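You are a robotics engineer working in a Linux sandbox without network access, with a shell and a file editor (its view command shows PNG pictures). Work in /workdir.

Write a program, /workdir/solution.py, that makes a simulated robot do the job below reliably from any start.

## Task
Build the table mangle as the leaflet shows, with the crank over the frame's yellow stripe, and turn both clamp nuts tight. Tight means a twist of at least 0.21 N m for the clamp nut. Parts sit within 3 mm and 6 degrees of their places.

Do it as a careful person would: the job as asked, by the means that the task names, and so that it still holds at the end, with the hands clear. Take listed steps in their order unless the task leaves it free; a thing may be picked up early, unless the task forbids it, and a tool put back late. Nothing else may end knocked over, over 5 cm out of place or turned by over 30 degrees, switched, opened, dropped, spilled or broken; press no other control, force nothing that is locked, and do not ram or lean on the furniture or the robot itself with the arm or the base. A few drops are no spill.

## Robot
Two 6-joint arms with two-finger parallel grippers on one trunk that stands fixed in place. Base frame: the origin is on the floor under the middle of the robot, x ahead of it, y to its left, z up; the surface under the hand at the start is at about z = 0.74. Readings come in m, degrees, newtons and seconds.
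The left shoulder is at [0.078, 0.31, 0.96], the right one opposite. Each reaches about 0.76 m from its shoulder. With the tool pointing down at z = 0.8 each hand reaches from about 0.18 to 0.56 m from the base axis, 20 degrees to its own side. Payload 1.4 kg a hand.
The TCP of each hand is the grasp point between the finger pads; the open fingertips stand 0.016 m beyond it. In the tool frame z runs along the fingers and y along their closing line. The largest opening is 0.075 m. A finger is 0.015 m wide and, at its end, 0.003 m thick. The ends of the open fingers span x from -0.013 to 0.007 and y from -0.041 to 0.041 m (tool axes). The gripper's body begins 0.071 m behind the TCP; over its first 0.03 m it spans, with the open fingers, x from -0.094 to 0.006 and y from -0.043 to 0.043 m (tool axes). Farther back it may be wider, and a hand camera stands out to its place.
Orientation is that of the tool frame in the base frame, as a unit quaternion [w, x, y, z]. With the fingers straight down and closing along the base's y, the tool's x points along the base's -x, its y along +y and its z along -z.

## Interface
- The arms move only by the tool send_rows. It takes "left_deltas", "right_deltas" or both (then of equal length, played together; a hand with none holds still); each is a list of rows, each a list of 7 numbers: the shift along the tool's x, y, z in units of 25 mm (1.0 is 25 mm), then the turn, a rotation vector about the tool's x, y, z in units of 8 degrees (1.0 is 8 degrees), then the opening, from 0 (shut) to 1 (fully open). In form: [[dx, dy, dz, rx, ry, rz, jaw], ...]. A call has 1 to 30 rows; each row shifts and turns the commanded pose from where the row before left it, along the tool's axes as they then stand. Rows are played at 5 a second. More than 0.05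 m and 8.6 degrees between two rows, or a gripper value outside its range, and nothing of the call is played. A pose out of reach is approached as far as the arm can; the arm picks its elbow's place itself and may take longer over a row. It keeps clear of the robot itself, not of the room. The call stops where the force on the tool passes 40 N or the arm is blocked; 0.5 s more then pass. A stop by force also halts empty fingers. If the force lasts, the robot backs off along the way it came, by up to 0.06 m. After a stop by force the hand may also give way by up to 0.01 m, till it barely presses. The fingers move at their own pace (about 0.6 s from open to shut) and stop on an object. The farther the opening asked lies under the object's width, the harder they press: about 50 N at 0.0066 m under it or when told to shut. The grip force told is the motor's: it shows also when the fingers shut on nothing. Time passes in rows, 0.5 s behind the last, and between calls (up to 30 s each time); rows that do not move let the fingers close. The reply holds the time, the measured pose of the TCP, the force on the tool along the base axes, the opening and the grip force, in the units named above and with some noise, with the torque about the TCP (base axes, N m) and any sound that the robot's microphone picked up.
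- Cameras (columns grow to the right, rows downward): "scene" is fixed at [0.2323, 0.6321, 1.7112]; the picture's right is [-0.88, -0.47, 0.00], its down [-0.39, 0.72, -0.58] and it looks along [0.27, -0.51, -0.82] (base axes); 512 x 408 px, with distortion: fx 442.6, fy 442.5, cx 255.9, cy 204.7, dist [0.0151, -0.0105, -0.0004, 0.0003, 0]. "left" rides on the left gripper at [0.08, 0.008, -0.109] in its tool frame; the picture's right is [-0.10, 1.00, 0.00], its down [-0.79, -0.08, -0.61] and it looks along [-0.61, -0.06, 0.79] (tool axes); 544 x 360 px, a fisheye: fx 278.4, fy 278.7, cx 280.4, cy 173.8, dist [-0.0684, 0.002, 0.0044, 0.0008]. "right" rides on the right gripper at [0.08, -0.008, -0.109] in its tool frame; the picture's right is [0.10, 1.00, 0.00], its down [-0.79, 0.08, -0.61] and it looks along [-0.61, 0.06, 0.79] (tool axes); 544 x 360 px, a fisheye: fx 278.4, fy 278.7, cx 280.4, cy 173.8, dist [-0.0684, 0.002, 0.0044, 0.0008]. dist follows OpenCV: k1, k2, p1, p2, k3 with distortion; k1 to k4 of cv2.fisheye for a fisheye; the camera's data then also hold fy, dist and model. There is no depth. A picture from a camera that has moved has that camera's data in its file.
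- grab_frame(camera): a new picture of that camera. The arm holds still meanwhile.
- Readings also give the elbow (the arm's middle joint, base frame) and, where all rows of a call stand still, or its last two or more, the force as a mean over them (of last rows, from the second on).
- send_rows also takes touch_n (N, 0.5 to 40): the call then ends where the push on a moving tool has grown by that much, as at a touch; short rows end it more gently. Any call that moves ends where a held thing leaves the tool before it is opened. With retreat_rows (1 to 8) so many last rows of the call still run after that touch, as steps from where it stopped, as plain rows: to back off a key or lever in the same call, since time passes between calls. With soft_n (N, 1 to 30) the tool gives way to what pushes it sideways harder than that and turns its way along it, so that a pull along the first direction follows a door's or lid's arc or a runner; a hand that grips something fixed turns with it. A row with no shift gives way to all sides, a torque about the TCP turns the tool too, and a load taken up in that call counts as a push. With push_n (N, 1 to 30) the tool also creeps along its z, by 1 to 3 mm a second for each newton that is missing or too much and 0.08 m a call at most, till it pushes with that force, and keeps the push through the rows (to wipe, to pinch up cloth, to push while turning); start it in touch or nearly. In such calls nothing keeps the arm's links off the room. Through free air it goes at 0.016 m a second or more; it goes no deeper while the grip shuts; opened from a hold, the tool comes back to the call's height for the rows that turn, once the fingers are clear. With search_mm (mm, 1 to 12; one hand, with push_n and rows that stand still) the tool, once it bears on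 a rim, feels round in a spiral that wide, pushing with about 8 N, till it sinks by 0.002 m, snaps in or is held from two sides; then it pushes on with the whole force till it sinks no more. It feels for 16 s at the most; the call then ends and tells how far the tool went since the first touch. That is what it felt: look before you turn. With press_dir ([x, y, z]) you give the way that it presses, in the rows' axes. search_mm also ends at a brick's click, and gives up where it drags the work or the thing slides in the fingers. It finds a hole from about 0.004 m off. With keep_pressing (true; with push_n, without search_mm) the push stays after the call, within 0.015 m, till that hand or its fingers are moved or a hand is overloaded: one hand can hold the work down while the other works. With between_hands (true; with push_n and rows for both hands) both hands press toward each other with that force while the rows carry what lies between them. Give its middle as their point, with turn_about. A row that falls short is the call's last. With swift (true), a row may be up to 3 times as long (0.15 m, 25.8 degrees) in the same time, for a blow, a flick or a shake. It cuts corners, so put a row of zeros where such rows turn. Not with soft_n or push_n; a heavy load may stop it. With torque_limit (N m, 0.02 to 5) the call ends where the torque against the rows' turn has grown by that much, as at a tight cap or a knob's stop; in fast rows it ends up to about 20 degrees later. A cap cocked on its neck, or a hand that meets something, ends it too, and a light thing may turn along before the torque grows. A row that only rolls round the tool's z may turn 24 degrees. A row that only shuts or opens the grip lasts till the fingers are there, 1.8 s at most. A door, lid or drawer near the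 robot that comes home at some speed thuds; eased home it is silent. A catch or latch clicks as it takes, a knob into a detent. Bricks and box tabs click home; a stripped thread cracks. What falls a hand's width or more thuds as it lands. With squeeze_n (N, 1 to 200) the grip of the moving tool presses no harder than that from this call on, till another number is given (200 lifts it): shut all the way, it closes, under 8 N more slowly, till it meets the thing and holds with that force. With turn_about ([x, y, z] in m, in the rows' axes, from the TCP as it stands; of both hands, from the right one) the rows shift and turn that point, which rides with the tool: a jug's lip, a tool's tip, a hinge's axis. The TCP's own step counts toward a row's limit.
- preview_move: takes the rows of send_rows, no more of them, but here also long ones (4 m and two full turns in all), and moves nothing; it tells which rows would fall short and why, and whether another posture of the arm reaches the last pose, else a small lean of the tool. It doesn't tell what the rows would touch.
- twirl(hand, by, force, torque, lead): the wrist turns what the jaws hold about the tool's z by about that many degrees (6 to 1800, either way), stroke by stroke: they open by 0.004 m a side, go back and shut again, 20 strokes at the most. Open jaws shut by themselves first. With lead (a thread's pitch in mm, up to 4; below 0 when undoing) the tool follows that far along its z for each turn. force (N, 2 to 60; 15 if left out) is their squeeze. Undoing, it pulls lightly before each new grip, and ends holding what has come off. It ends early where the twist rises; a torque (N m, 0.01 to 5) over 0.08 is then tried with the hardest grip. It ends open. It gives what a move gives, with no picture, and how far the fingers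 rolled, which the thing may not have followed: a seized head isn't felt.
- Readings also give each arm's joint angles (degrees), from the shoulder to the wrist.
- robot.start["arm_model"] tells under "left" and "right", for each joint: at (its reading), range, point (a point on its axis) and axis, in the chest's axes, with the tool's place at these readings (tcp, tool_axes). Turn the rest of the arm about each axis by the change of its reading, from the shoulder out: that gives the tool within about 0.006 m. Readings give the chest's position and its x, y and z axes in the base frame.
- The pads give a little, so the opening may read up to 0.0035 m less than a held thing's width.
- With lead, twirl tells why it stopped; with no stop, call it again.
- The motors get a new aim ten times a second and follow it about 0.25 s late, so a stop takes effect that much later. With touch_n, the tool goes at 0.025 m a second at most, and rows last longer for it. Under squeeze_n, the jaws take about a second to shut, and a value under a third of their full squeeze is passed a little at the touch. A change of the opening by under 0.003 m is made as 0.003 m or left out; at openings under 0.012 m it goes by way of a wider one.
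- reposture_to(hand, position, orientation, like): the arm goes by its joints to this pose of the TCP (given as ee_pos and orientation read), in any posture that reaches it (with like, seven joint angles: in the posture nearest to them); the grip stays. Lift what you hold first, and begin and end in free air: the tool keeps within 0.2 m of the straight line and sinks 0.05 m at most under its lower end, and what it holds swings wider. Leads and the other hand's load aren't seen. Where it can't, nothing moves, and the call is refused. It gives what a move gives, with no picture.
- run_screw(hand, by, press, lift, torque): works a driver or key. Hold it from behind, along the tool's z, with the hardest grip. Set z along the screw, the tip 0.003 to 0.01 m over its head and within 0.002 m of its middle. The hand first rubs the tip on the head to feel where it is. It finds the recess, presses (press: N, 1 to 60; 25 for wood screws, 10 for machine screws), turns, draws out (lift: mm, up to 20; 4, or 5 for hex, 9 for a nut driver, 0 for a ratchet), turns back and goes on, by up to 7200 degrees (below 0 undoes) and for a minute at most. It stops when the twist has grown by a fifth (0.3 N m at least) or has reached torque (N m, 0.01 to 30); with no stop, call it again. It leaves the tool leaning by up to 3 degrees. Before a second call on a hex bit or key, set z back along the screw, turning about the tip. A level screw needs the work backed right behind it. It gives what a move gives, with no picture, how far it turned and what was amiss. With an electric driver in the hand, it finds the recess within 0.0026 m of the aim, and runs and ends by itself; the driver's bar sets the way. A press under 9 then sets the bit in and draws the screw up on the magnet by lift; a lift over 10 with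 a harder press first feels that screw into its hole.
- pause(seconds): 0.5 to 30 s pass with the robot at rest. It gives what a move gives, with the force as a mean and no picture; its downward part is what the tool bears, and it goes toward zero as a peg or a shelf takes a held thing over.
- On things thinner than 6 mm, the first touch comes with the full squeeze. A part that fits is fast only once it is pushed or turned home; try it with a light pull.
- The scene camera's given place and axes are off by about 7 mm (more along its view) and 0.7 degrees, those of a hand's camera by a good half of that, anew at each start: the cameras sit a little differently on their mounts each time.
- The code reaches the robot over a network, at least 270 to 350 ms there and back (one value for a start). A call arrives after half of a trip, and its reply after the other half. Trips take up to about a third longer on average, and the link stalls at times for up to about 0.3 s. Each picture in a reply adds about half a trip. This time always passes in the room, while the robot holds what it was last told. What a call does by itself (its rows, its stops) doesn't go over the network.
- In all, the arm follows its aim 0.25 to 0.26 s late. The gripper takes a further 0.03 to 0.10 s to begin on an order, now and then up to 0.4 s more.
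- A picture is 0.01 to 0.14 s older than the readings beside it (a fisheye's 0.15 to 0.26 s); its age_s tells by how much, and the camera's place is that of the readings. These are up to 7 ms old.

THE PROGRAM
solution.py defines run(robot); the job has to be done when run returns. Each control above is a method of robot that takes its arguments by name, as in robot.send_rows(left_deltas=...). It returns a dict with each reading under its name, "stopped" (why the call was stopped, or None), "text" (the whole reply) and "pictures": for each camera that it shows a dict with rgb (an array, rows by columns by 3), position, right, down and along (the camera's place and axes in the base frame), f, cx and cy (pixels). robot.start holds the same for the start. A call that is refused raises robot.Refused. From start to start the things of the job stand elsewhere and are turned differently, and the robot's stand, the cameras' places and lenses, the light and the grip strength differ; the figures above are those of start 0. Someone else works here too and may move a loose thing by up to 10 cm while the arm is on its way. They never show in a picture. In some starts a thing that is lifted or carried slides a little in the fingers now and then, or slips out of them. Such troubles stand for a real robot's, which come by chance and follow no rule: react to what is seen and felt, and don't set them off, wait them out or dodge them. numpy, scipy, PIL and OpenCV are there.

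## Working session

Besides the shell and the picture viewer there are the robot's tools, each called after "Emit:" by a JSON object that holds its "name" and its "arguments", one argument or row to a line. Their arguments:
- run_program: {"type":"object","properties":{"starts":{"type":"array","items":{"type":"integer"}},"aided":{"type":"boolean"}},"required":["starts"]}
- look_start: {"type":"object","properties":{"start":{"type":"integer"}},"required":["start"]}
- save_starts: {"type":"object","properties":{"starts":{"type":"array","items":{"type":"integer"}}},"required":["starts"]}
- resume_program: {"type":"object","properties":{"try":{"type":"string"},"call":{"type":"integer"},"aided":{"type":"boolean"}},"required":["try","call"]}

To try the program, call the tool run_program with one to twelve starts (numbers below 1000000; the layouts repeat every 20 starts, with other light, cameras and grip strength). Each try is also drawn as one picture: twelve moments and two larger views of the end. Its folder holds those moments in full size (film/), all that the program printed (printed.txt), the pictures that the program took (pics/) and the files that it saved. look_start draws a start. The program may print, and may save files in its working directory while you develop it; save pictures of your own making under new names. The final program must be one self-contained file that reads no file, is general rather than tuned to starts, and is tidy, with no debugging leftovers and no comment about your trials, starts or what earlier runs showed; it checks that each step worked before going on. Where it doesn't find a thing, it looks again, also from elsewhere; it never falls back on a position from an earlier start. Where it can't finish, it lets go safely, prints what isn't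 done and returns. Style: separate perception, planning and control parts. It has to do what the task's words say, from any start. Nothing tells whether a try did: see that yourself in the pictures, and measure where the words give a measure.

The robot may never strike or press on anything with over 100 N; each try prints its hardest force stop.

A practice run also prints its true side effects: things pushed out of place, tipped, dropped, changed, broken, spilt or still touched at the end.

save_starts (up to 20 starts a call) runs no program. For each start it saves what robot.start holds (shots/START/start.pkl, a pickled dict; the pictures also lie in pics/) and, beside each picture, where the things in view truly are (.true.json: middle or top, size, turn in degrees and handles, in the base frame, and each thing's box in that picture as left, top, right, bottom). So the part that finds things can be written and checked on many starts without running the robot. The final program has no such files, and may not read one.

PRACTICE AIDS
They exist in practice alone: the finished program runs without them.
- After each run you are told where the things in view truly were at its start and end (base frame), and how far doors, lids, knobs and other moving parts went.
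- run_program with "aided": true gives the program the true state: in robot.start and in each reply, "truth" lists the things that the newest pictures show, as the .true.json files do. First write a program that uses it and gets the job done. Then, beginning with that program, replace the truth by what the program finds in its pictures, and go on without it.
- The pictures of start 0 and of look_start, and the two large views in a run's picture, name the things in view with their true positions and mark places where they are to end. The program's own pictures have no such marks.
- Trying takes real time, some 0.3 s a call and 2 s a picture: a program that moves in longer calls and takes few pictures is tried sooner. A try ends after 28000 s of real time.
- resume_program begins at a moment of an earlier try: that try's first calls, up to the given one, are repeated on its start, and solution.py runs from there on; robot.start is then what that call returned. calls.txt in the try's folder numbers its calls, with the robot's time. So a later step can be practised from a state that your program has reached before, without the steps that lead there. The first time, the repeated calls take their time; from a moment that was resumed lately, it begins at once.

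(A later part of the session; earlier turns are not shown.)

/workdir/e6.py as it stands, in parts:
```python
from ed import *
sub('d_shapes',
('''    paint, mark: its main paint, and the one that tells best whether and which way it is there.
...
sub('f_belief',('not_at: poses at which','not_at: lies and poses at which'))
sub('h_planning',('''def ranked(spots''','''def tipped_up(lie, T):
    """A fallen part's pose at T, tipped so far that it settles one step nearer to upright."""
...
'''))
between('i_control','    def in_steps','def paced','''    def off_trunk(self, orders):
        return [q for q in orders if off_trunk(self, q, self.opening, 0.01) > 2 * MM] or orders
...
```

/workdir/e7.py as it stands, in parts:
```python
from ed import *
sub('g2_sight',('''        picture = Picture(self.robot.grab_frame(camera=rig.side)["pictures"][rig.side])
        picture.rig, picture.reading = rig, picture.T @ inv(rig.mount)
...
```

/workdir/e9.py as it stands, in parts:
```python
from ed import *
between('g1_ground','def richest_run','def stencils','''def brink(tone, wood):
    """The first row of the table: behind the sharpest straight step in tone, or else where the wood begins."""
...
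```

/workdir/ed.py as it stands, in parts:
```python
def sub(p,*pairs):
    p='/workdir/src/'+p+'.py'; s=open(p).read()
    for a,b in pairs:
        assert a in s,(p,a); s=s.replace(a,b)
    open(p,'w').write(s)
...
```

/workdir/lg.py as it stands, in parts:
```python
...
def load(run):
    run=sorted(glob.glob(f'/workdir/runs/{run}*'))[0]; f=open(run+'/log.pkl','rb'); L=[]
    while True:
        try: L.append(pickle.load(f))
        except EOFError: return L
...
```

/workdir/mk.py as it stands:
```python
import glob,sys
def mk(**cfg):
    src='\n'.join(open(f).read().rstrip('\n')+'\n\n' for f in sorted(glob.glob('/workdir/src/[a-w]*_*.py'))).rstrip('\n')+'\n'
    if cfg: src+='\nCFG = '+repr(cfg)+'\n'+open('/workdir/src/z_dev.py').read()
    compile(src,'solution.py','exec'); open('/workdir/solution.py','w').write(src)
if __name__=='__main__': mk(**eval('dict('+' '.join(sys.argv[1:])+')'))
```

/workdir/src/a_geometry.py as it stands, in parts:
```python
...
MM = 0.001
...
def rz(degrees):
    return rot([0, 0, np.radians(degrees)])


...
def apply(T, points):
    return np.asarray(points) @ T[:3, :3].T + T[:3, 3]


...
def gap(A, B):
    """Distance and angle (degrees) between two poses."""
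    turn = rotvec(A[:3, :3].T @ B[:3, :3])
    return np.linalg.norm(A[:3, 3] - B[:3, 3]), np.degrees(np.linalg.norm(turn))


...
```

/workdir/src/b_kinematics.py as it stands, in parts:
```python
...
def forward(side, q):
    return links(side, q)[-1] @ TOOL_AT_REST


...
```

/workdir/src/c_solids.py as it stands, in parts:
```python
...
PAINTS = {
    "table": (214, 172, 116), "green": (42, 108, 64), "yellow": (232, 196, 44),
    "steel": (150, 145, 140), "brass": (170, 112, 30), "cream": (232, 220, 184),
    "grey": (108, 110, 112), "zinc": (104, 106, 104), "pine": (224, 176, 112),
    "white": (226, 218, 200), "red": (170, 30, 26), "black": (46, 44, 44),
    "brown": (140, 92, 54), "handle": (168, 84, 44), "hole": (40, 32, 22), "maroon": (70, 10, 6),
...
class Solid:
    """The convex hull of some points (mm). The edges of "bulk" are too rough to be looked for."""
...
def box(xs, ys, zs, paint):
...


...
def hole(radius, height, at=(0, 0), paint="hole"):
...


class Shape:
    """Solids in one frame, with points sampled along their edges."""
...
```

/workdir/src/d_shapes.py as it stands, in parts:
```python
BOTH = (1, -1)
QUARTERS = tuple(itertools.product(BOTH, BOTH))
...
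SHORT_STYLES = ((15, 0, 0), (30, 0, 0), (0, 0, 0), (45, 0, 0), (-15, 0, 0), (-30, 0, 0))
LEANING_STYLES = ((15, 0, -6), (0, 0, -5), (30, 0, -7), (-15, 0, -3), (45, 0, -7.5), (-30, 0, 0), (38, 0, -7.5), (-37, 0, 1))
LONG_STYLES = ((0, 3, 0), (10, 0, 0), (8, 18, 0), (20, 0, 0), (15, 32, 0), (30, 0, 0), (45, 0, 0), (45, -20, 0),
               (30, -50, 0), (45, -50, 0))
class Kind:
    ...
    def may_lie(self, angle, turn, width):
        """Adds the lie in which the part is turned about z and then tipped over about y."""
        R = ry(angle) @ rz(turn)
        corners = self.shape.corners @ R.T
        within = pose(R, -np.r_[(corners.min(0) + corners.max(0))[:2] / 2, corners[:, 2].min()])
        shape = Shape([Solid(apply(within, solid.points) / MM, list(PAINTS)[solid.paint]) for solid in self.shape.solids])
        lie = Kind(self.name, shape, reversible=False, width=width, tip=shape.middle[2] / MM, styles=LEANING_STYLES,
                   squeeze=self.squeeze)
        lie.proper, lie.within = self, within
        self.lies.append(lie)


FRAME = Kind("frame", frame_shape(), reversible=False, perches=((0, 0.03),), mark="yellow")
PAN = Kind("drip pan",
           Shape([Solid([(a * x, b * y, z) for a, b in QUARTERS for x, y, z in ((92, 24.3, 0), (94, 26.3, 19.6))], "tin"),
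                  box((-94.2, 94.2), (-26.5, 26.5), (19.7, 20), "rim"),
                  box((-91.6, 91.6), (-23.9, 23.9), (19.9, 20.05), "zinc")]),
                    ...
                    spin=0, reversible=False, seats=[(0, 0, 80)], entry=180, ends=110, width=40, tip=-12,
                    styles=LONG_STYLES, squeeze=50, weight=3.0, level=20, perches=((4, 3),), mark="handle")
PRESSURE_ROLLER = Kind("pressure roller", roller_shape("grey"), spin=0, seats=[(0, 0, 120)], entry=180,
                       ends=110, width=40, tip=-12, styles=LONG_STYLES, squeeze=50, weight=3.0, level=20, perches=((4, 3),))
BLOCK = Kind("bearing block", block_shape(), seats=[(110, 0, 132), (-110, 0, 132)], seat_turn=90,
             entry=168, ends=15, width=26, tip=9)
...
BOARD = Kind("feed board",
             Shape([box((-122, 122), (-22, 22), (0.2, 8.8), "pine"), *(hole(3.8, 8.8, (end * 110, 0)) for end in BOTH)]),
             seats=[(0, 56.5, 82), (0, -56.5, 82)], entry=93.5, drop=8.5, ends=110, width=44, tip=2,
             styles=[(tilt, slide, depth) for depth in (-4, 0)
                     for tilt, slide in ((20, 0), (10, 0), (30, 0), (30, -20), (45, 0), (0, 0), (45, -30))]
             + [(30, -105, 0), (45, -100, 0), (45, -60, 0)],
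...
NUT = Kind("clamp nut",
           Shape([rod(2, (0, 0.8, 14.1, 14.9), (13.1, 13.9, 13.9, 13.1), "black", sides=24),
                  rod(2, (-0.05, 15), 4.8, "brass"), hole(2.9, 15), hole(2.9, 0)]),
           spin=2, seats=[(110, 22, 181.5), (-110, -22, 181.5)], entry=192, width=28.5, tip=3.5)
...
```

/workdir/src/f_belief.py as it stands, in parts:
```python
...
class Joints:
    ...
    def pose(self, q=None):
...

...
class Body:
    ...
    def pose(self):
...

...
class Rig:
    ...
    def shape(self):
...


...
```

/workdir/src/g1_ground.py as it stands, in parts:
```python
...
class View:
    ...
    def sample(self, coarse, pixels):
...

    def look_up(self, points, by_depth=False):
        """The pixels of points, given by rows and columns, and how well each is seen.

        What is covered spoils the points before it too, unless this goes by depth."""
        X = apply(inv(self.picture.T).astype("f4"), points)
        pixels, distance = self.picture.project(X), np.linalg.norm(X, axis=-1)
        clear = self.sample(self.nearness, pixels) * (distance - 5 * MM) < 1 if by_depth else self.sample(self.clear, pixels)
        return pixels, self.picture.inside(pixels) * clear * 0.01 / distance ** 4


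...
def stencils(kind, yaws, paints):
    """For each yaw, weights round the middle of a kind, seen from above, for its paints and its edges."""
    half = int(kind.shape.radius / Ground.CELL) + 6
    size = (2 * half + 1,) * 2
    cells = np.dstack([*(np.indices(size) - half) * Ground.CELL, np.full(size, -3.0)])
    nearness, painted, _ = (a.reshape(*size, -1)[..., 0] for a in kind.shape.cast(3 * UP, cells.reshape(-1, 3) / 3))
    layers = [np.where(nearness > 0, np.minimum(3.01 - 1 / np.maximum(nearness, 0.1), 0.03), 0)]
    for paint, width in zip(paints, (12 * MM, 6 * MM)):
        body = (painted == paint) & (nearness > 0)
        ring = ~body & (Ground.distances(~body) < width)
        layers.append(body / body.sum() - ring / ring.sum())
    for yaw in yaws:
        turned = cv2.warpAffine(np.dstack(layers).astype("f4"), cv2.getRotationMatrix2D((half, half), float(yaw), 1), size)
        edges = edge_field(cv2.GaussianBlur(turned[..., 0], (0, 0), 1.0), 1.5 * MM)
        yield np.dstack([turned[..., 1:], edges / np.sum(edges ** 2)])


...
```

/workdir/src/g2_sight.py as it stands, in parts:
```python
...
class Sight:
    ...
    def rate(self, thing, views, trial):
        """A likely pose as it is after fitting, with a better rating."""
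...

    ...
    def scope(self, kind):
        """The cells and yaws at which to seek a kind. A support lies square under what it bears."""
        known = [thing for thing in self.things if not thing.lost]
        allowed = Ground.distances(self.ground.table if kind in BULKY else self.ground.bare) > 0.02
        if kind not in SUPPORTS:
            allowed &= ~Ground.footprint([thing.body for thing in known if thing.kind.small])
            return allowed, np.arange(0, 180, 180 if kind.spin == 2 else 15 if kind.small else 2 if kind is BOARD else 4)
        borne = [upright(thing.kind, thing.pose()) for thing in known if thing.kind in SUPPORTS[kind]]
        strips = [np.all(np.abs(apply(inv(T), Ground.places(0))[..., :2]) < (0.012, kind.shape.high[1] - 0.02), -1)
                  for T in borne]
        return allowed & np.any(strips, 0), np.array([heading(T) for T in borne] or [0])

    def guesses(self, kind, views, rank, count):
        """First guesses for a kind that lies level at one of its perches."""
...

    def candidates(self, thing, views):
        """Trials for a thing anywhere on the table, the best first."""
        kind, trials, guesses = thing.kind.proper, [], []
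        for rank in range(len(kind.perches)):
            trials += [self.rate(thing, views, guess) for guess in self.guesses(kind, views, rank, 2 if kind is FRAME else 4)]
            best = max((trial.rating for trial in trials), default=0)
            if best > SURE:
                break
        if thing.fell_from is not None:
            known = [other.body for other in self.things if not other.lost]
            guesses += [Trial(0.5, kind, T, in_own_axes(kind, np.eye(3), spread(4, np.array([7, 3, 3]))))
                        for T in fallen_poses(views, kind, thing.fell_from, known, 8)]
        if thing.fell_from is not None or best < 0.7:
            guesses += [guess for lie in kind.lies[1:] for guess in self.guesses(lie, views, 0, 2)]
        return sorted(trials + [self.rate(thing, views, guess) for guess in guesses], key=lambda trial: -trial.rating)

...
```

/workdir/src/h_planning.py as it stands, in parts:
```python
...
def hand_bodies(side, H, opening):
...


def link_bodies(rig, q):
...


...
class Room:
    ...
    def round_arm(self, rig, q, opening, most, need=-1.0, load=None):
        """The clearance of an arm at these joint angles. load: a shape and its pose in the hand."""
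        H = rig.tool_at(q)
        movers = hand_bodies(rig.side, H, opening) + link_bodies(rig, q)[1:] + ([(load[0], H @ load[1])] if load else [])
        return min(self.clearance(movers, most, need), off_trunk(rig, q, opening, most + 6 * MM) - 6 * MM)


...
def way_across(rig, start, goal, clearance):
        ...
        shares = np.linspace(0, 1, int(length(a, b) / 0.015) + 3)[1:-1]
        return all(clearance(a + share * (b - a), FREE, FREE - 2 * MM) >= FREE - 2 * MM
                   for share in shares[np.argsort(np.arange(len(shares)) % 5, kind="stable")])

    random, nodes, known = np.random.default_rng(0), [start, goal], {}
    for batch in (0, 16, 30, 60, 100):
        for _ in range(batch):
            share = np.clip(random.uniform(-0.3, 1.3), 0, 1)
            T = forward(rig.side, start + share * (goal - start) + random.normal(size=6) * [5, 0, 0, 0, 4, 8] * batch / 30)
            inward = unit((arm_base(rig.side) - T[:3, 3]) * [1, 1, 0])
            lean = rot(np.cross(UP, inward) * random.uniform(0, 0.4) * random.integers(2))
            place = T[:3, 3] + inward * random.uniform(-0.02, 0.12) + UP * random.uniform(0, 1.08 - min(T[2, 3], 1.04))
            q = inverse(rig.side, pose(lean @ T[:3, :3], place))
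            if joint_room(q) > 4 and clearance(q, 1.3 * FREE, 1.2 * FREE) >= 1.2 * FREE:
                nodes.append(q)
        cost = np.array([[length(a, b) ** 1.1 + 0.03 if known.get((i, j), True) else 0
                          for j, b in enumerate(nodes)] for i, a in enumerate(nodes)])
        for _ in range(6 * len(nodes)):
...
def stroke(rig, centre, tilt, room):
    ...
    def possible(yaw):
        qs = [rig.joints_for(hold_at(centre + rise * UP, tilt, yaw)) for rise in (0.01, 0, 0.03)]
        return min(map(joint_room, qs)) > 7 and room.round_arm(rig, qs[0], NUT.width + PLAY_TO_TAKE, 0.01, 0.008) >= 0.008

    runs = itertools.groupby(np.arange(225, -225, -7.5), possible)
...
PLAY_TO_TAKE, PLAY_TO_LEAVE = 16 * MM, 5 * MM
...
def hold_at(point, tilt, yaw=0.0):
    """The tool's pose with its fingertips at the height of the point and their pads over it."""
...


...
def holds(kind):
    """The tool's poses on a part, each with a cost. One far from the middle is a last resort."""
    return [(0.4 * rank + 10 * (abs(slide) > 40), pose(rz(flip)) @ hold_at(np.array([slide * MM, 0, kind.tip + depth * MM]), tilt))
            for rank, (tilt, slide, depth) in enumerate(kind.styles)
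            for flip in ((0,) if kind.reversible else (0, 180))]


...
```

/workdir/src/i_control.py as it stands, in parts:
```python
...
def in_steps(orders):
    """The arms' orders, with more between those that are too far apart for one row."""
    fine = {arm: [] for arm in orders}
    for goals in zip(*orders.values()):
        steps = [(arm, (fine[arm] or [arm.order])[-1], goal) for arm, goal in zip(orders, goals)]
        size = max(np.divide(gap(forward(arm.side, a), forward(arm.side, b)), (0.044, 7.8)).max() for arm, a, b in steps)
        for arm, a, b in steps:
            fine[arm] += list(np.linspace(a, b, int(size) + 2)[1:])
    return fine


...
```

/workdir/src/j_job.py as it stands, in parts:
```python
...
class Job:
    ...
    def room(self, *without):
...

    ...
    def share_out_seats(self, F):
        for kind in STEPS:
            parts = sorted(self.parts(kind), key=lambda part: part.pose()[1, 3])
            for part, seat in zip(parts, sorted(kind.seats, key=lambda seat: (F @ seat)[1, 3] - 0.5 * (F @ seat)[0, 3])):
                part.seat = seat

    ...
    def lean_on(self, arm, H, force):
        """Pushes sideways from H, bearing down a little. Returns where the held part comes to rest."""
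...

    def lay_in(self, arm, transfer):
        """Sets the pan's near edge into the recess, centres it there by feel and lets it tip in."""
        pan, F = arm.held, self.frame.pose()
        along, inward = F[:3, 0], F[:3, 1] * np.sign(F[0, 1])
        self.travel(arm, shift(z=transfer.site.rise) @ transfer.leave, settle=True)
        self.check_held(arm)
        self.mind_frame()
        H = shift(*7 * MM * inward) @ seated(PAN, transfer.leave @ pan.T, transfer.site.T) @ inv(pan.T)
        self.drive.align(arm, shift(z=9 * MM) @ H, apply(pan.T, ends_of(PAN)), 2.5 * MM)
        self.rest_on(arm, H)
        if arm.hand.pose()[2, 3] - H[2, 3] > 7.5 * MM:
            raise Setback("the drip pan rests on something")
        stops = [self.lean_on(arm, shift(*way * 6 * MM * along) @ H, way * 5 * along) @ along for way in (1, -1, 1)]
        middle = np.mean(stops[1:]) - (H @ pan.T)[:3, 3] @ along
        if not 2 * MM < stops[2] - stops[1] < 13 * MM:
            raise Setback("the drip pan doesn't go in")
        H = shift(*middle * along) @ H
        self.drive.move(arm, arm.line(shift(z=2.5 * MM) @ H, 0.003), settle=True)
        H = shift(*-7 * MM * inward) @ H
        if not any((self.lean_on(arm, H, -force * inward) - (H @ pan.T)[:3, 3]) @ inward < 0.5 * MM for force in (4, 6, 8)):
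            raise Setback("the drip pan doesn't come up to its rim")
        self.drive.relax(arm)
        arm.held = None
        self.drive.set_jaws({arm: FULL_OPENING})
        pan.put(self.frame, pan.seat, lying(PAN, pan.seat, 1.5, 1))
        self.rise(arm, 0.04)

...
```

```bash
cd /workdir && cat ed.py && python - <<'E'
from ed import *
sub('d_shapes',
("LEANING_STYLES = ((15, 0, -6), (0, 0, -5), (30, 0, -7), (-15, 0, -3), (45, 0, -7.5), (-30, 0, 0), (38, 0, -7.5), (-37, 0, 1))",
 "LEANING_STYLES = ((15, 0, -6), (0, 0, -5), (30, 0, -7), (-15, 0, -3), (45, 0, -7.5), (-30, 0, 0), (38, 0, -7.5),\n                  (-37, 0, 1))"),
("        shape = Shape([Solid(apply(within, solid.points) / MM, list(PAINTS)[solid.paint]) for solid in self.shape.solids])",
 "        shape = Shape([Solid(apply(within, solid.points) / MM, list(PAINTS)[solid.paint])\n                       for solid in self.shape.solids])"),
("           Shape([Solid([(a * x, b * y, z) for a, b in QUARTERS for x, y, z in ((92, 24.3, 0), (94, 26.3, 19.6))], \"tin\"),",
 "           Shape([Solid([(a * x, b * y, z) for a, b in QUARTERS\n                         for x, y, z in ((92, 24.3, 0), (94, 26.3, 19.6))], \"tin\"),"),
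("styles=LONG_STYLES, squeeze=50, weight=3.0, level=20, perches=((4, 3),))\nBLOCK",
 "styles=LONG_STYLES, squeeze=50, weight=3.0, level=20,\n                       perches=((4, 3),))\nBLOCK"),
("             Shape([box((-122, 122), (-22, 22), (0.2, 8.8), \"pine\"), *(hole(3.8, 8.8, (end * 110, 0)) for end in BOTH)]),",
 "             Shape([box((-122, 122), (-22, 22), (0.2, 8.8), \"pine\"),\n                    *(hole(3.8, 8.8, (end * 110, 0)) for end in BOTH)]),"))
sub('g1_ground',
("        clear = self.sample(self.nearness, pixels) * (distance - 5 * MM) < 1 if by_depth else self.sample(self.clear, pixels)\n",
 "        if by_depth:\n            clear = self.sample(self.nearness, pixels) * (distance - 5 * MM) < 1\n        else:\n            clear = self.sample(self.clear, pixels)\n"),
("        turned = cv2.warpAffine(np.dstack(layers).astype(\"f4\"), cv2.getRotationMatrix2D((half, half), float(yaw), 1), size)\n",
 "        turn = cv2.getRotationMatrix2D((half, half), float(yaw), 1)\n        turned = cv2.warpAffine(np.dstack(layers).astype(\"f4\"), turn, size)\n"))
sub('g2_sight',
("            return allowed, np.arange(0, 180, 180 if kind.spin == 2 else 15 if kind.small else 2 if kind is BOARD else 4)\n",
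 "            step = 180 if kind.spin == 2 else 15 if kind.small else 2 if kind is BOARD else 4\n            return allowed, np.arange(0, 180, step)\n"),
("            trials += [self.rate(thing, views, guess) for guess in self.guesses(kind, views, rank, 2 if kind is FRAME else 4)]\n",
 "            trials += [self.rate(thing, views, guess)\n                       for guess in self.guesses(kind, views, rank, 2 if kind is FRAME else 4)]\n"))
sub('h_planning',
("        movers = hand_bodies(rig.side, H, opening) + link_bodies(rig, q)[1:] + ([(load[0], H @ load[1])] if load else [])\n",
 "        movers = hand_bodies(rig.side, H, opening) + link_bodies(rig, q)[1:]\n        movers += [(load[0], H @ load[1])] if load else []\n"),
("            T = forward(rig.side, start + share * (goal - start) + random.normal(size=6) * [5, 0, 0, 0, 4, 8] * batch / 30)\n",
 "            stray = random.normal(size=6) * [5, 0, 0, 0, 4, 8] * batch / 30\n            T = forward(rig.side, start + share * (goal - start) + stray)\n"),
("        return min(map(joint_room, qs)) > 7 and room.round_arm(rig, qs[0], NUT.width + PLAY_TO_TAKE, 0.01, 0.008) >= 0.008\n",
 "        return (min(map(joint_room, qs)) > 7\n                and room.round_arm(rig, qs[0], NUT.width + PLAY_TO_TAKE, 0.01, 0.008) >= 0.008)\n"),
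("    return [(0.4 * rank + 10 * (abs(slide) > 40), pose(rz(flip)) @ hold_at(np.array([slide * MM, 0, kind.tip + depth * MM]), tilt))\n",
 "    return [(0.4 * rank + 10 * (abs(slide) > 40),\n             pose(rz(flip)) @ hold_at(np.array([slide * MM, 0, kind.tip + depth * MM]), tilt))\n"))
sub('i_control',
("        size = max(np.divide(gap(forward(arm.side, a), forward(arm.side, b)), (0.044, 7.8)).max() for arm, a, b in steps)\n",
 "        size = max(np.divide(gap(forward(arm.side, a), forward(arm.side, b)), (0.044, 7.8)).max()\n                   for arm, a, b in steps)\n"))
sub('j_job',
("            for part, seat in zip(parts, sorted(kind.seats, key=lambda seat: (F @ seat)[1, 3] - 0.5 * (F @ seat)[0, 3])):\n",
 "            seats = sorted(kind.seats, key=lambda seat: (F @ seat)[1, 3] - 0.5 * (F @ seat)[0, 3])\n            for part, seat in zip(parts, seats):\n"),
("        if not any((self.lean_on(arm, H, -force * inward) - (H @ pan.T)[:3, 3]) @ inward < 0.5 * MM for force in (4, 6, 8)):\n",
 "        if not any((self.lean_on(arm, H, -force * inward) - (H @ pan.T)[:3, 3]) @ inward < 0.5 * MM\n                   for force in (4, 6, 8)):\n"))
E
awk 'length>120{print FILENAME":"FNR": "length}' src/[a-w]*_*.py; python mk.py "do='print(job.build())'" && sed -n 1,80p src/z_dev.py
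```

```text
def sub(p,*pairs):
    p='/workdir/src/'+p+'.py'; s=open(p).read()
    for a,b in pairs:
        assert a in s,(p,a); s=s.replace(a,b)
    open(p,'w').write(s)
def between(p,a,b,new):
    p='/workdir/src/'+p+'.py'; s=open(p).read(); i=s.index(a); j=s.index(b,i) if b else len(s)
    open(p,'w').write(s[:i]+new+s[j:])

# ====== DEV HOOKS ======
import pickle, time, traceback, os, sys
np.set_printoptions(precision=1, suppress=True, linewidth=200)
KINDS = {k.name: k for k in (*STEPS, FRAME, ROLLER_REST, RACK)}; KINDS['mangle frame'] = FRAME; KINDS['mangle top bar'] = BAR
G = globals()

def from_truth(t):
    k = KINDS.get(t['name']); c = np.array(t['centre'], float); R = rz(t['yaw'])
    if k is None: return None, None
    if k in (RACK, ROLLER_REST): return k, pose(R @ rz(90), [*c[:2], .74])
    if k is CRANK_ROLLER: R = R @ rx(-t['tilt']); return k, pose(R, c - R @ [.0325, 0, -.0196])
    if k is PRESSURE_ROLLER: return k, pose(R, c)
    if k is BLOCK: R = R @ rz(90)
    return k, pose(R, c - [0, 0, (k.shape.high[2]) / 2])

class Tap:
    def __init__(s, robot):
        s.robot, s.start, s.Refused, s.n = robot, robot.start, robot.Refused, 0
        s.out = open('log.pkl', 'wb') if CFG.get('log', 1) else None
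        s.truth = robot.start.get('truth'); s.time = robot.start.get('time', 0); s.dump(('start', {}, robot.start))
    def dump(s, x):
        if s.out: pickle.dump(x, s.out); s.out.flush()
    def __getattr__(s, name):
        def call(**kw):
            rep = getattr(s.robot, name)(**kw); s.n += 1
            s.dump((name, kw, rep if name == 'grab_frame' else {k: v for k, v in rep.items() if k != 'pictures'}))
            s.time = rep.get('time', s.time)
            if rep.get('truth'): s.truth = rep['truth']
            if rep.get('stopped'): say('STOPPED' if 'torque_limit' not in kw else 'stopped', rep['stopped'])
            if name != 'grab_frame':
                extra = [l for l in rep['text'].split('\n') if not l.startswith(('left_', 'right_', 'time', 'chest', 'truth')) and 'joints allow' not in l and l.strip()]
                if extra: say('TEXT', ' | '.join(extra)[:300])
            return rep
        return call

TAP = None
DEVLOG = open('dev.txt', 'w')
def say(*a):
    print(f'[{TAP.n} {TAP.time:.0f}s]', *a, flush=True, file=DEVLOG)
    if a[0] in ('SETBACK', 'STOPPED', 'end, cpu', 'NOTE'): print(f'[{TAP.n} {TAP.time:.0f}s]', *[str(x)[:90] for x in a], flush=True)

Thing.stiff = False; Job.taken = []; Room.taken = []; Thing.fell_from = None; Thing.not_at = []
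class Saver(pickle.Pickler):
    def persistent_id(s, o):
        if isinstance(o, Tap): return 'TAP'
        if isinstance(o, Kind): return 'K' + o.name + ('' if o is o.proper else '#%d' % o.proper.lies.index(o))
        if isinstance(o, type) and G.get(o.__name__) is o and o.__module__ == Job.__module__: return 'C' + o.__name__
class Loader(pickle.Unpickler):
    def persistent_load(s, k): return TAP if k == 'TAP' else KINDS[k[1:].split('#')[0]].lies[int((k + '#0').split('#')[1])] if k[0] == 'K' else G[k[1:]]

def checkpoint(job, why):
    job.drive.reply = {k: v for k, v in job.drive.reply.items() if k != 'pictures'}
    if CFG.get('log', 1):
        with open(f'ck{TAP.n}.pkl', 'wb') as f: Saver(f).dump(job)
    say('=====', why)

def hook(cls, name):
    def deco(fn):
        orig = getattr(cls, name)
        setattr(cls, name, lambda *a, **k: fn(orig, *a, **k))
    return deco

def nm(x): return x.kind.name if isinstance(x, Thing) else x.side if isinstance(x, Rig) else x.name if isinstance(x, Kind) else f'{x.rig.side} {holds(x.site.kind).__len__() and x.site.kind.styles[x.hold // (1 if x.site.kind.reversible else 2)]} cost {x.cost:.1f}' if isinstance(x, Transfer) else ''
def mm(x): return np.asarray(x) * ([1e3] * 3 + [57.3] * 3)[:len(x)]

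def overlay(pic, shape, T, others, path):
    p = pic.project(apply(T, shape.corners)); lo = np.clip(p.min(0) - 25, 0, pic.size - 40).astype(int); hi = np.clip(p.max(0) + 25, lo + 40, pic.size).astype(int)
    s = float(np.clip(640 / (hi - lo).max(), 1, 5))
    im = (255 * (pic.rgb[lo[1]:hi[1], lo[0]:hi[0]] / 255) ** .8).astype('u1'); im = cv2.resize(im, None, fx=s, fy=s, interpolation=cv2.INTER_CUBIC)
    o = Outline(pic, shape, T, others, every=3)
    for q, c in zip(o.pixels - lo, o.crease): cv2.circle(im, tuple(np.round(((q + .5) * s - .5) * 16).astype(int).tolist()), 13, (0, 255, 255) if c else (255, 0, 255), -1, cv2.LINE_AA, 4)
    cv2.imwrite(path, im[..., ::-1], [cv2.IMWRITE_JPEG_QUALITY, 92])

LASTFIT = []
@hook(Fit, '__init__')
def _(orig, self, *a, **k):
    orig(self, *a, **k); LASTFIT.append(self)

QUIET = [False]
```

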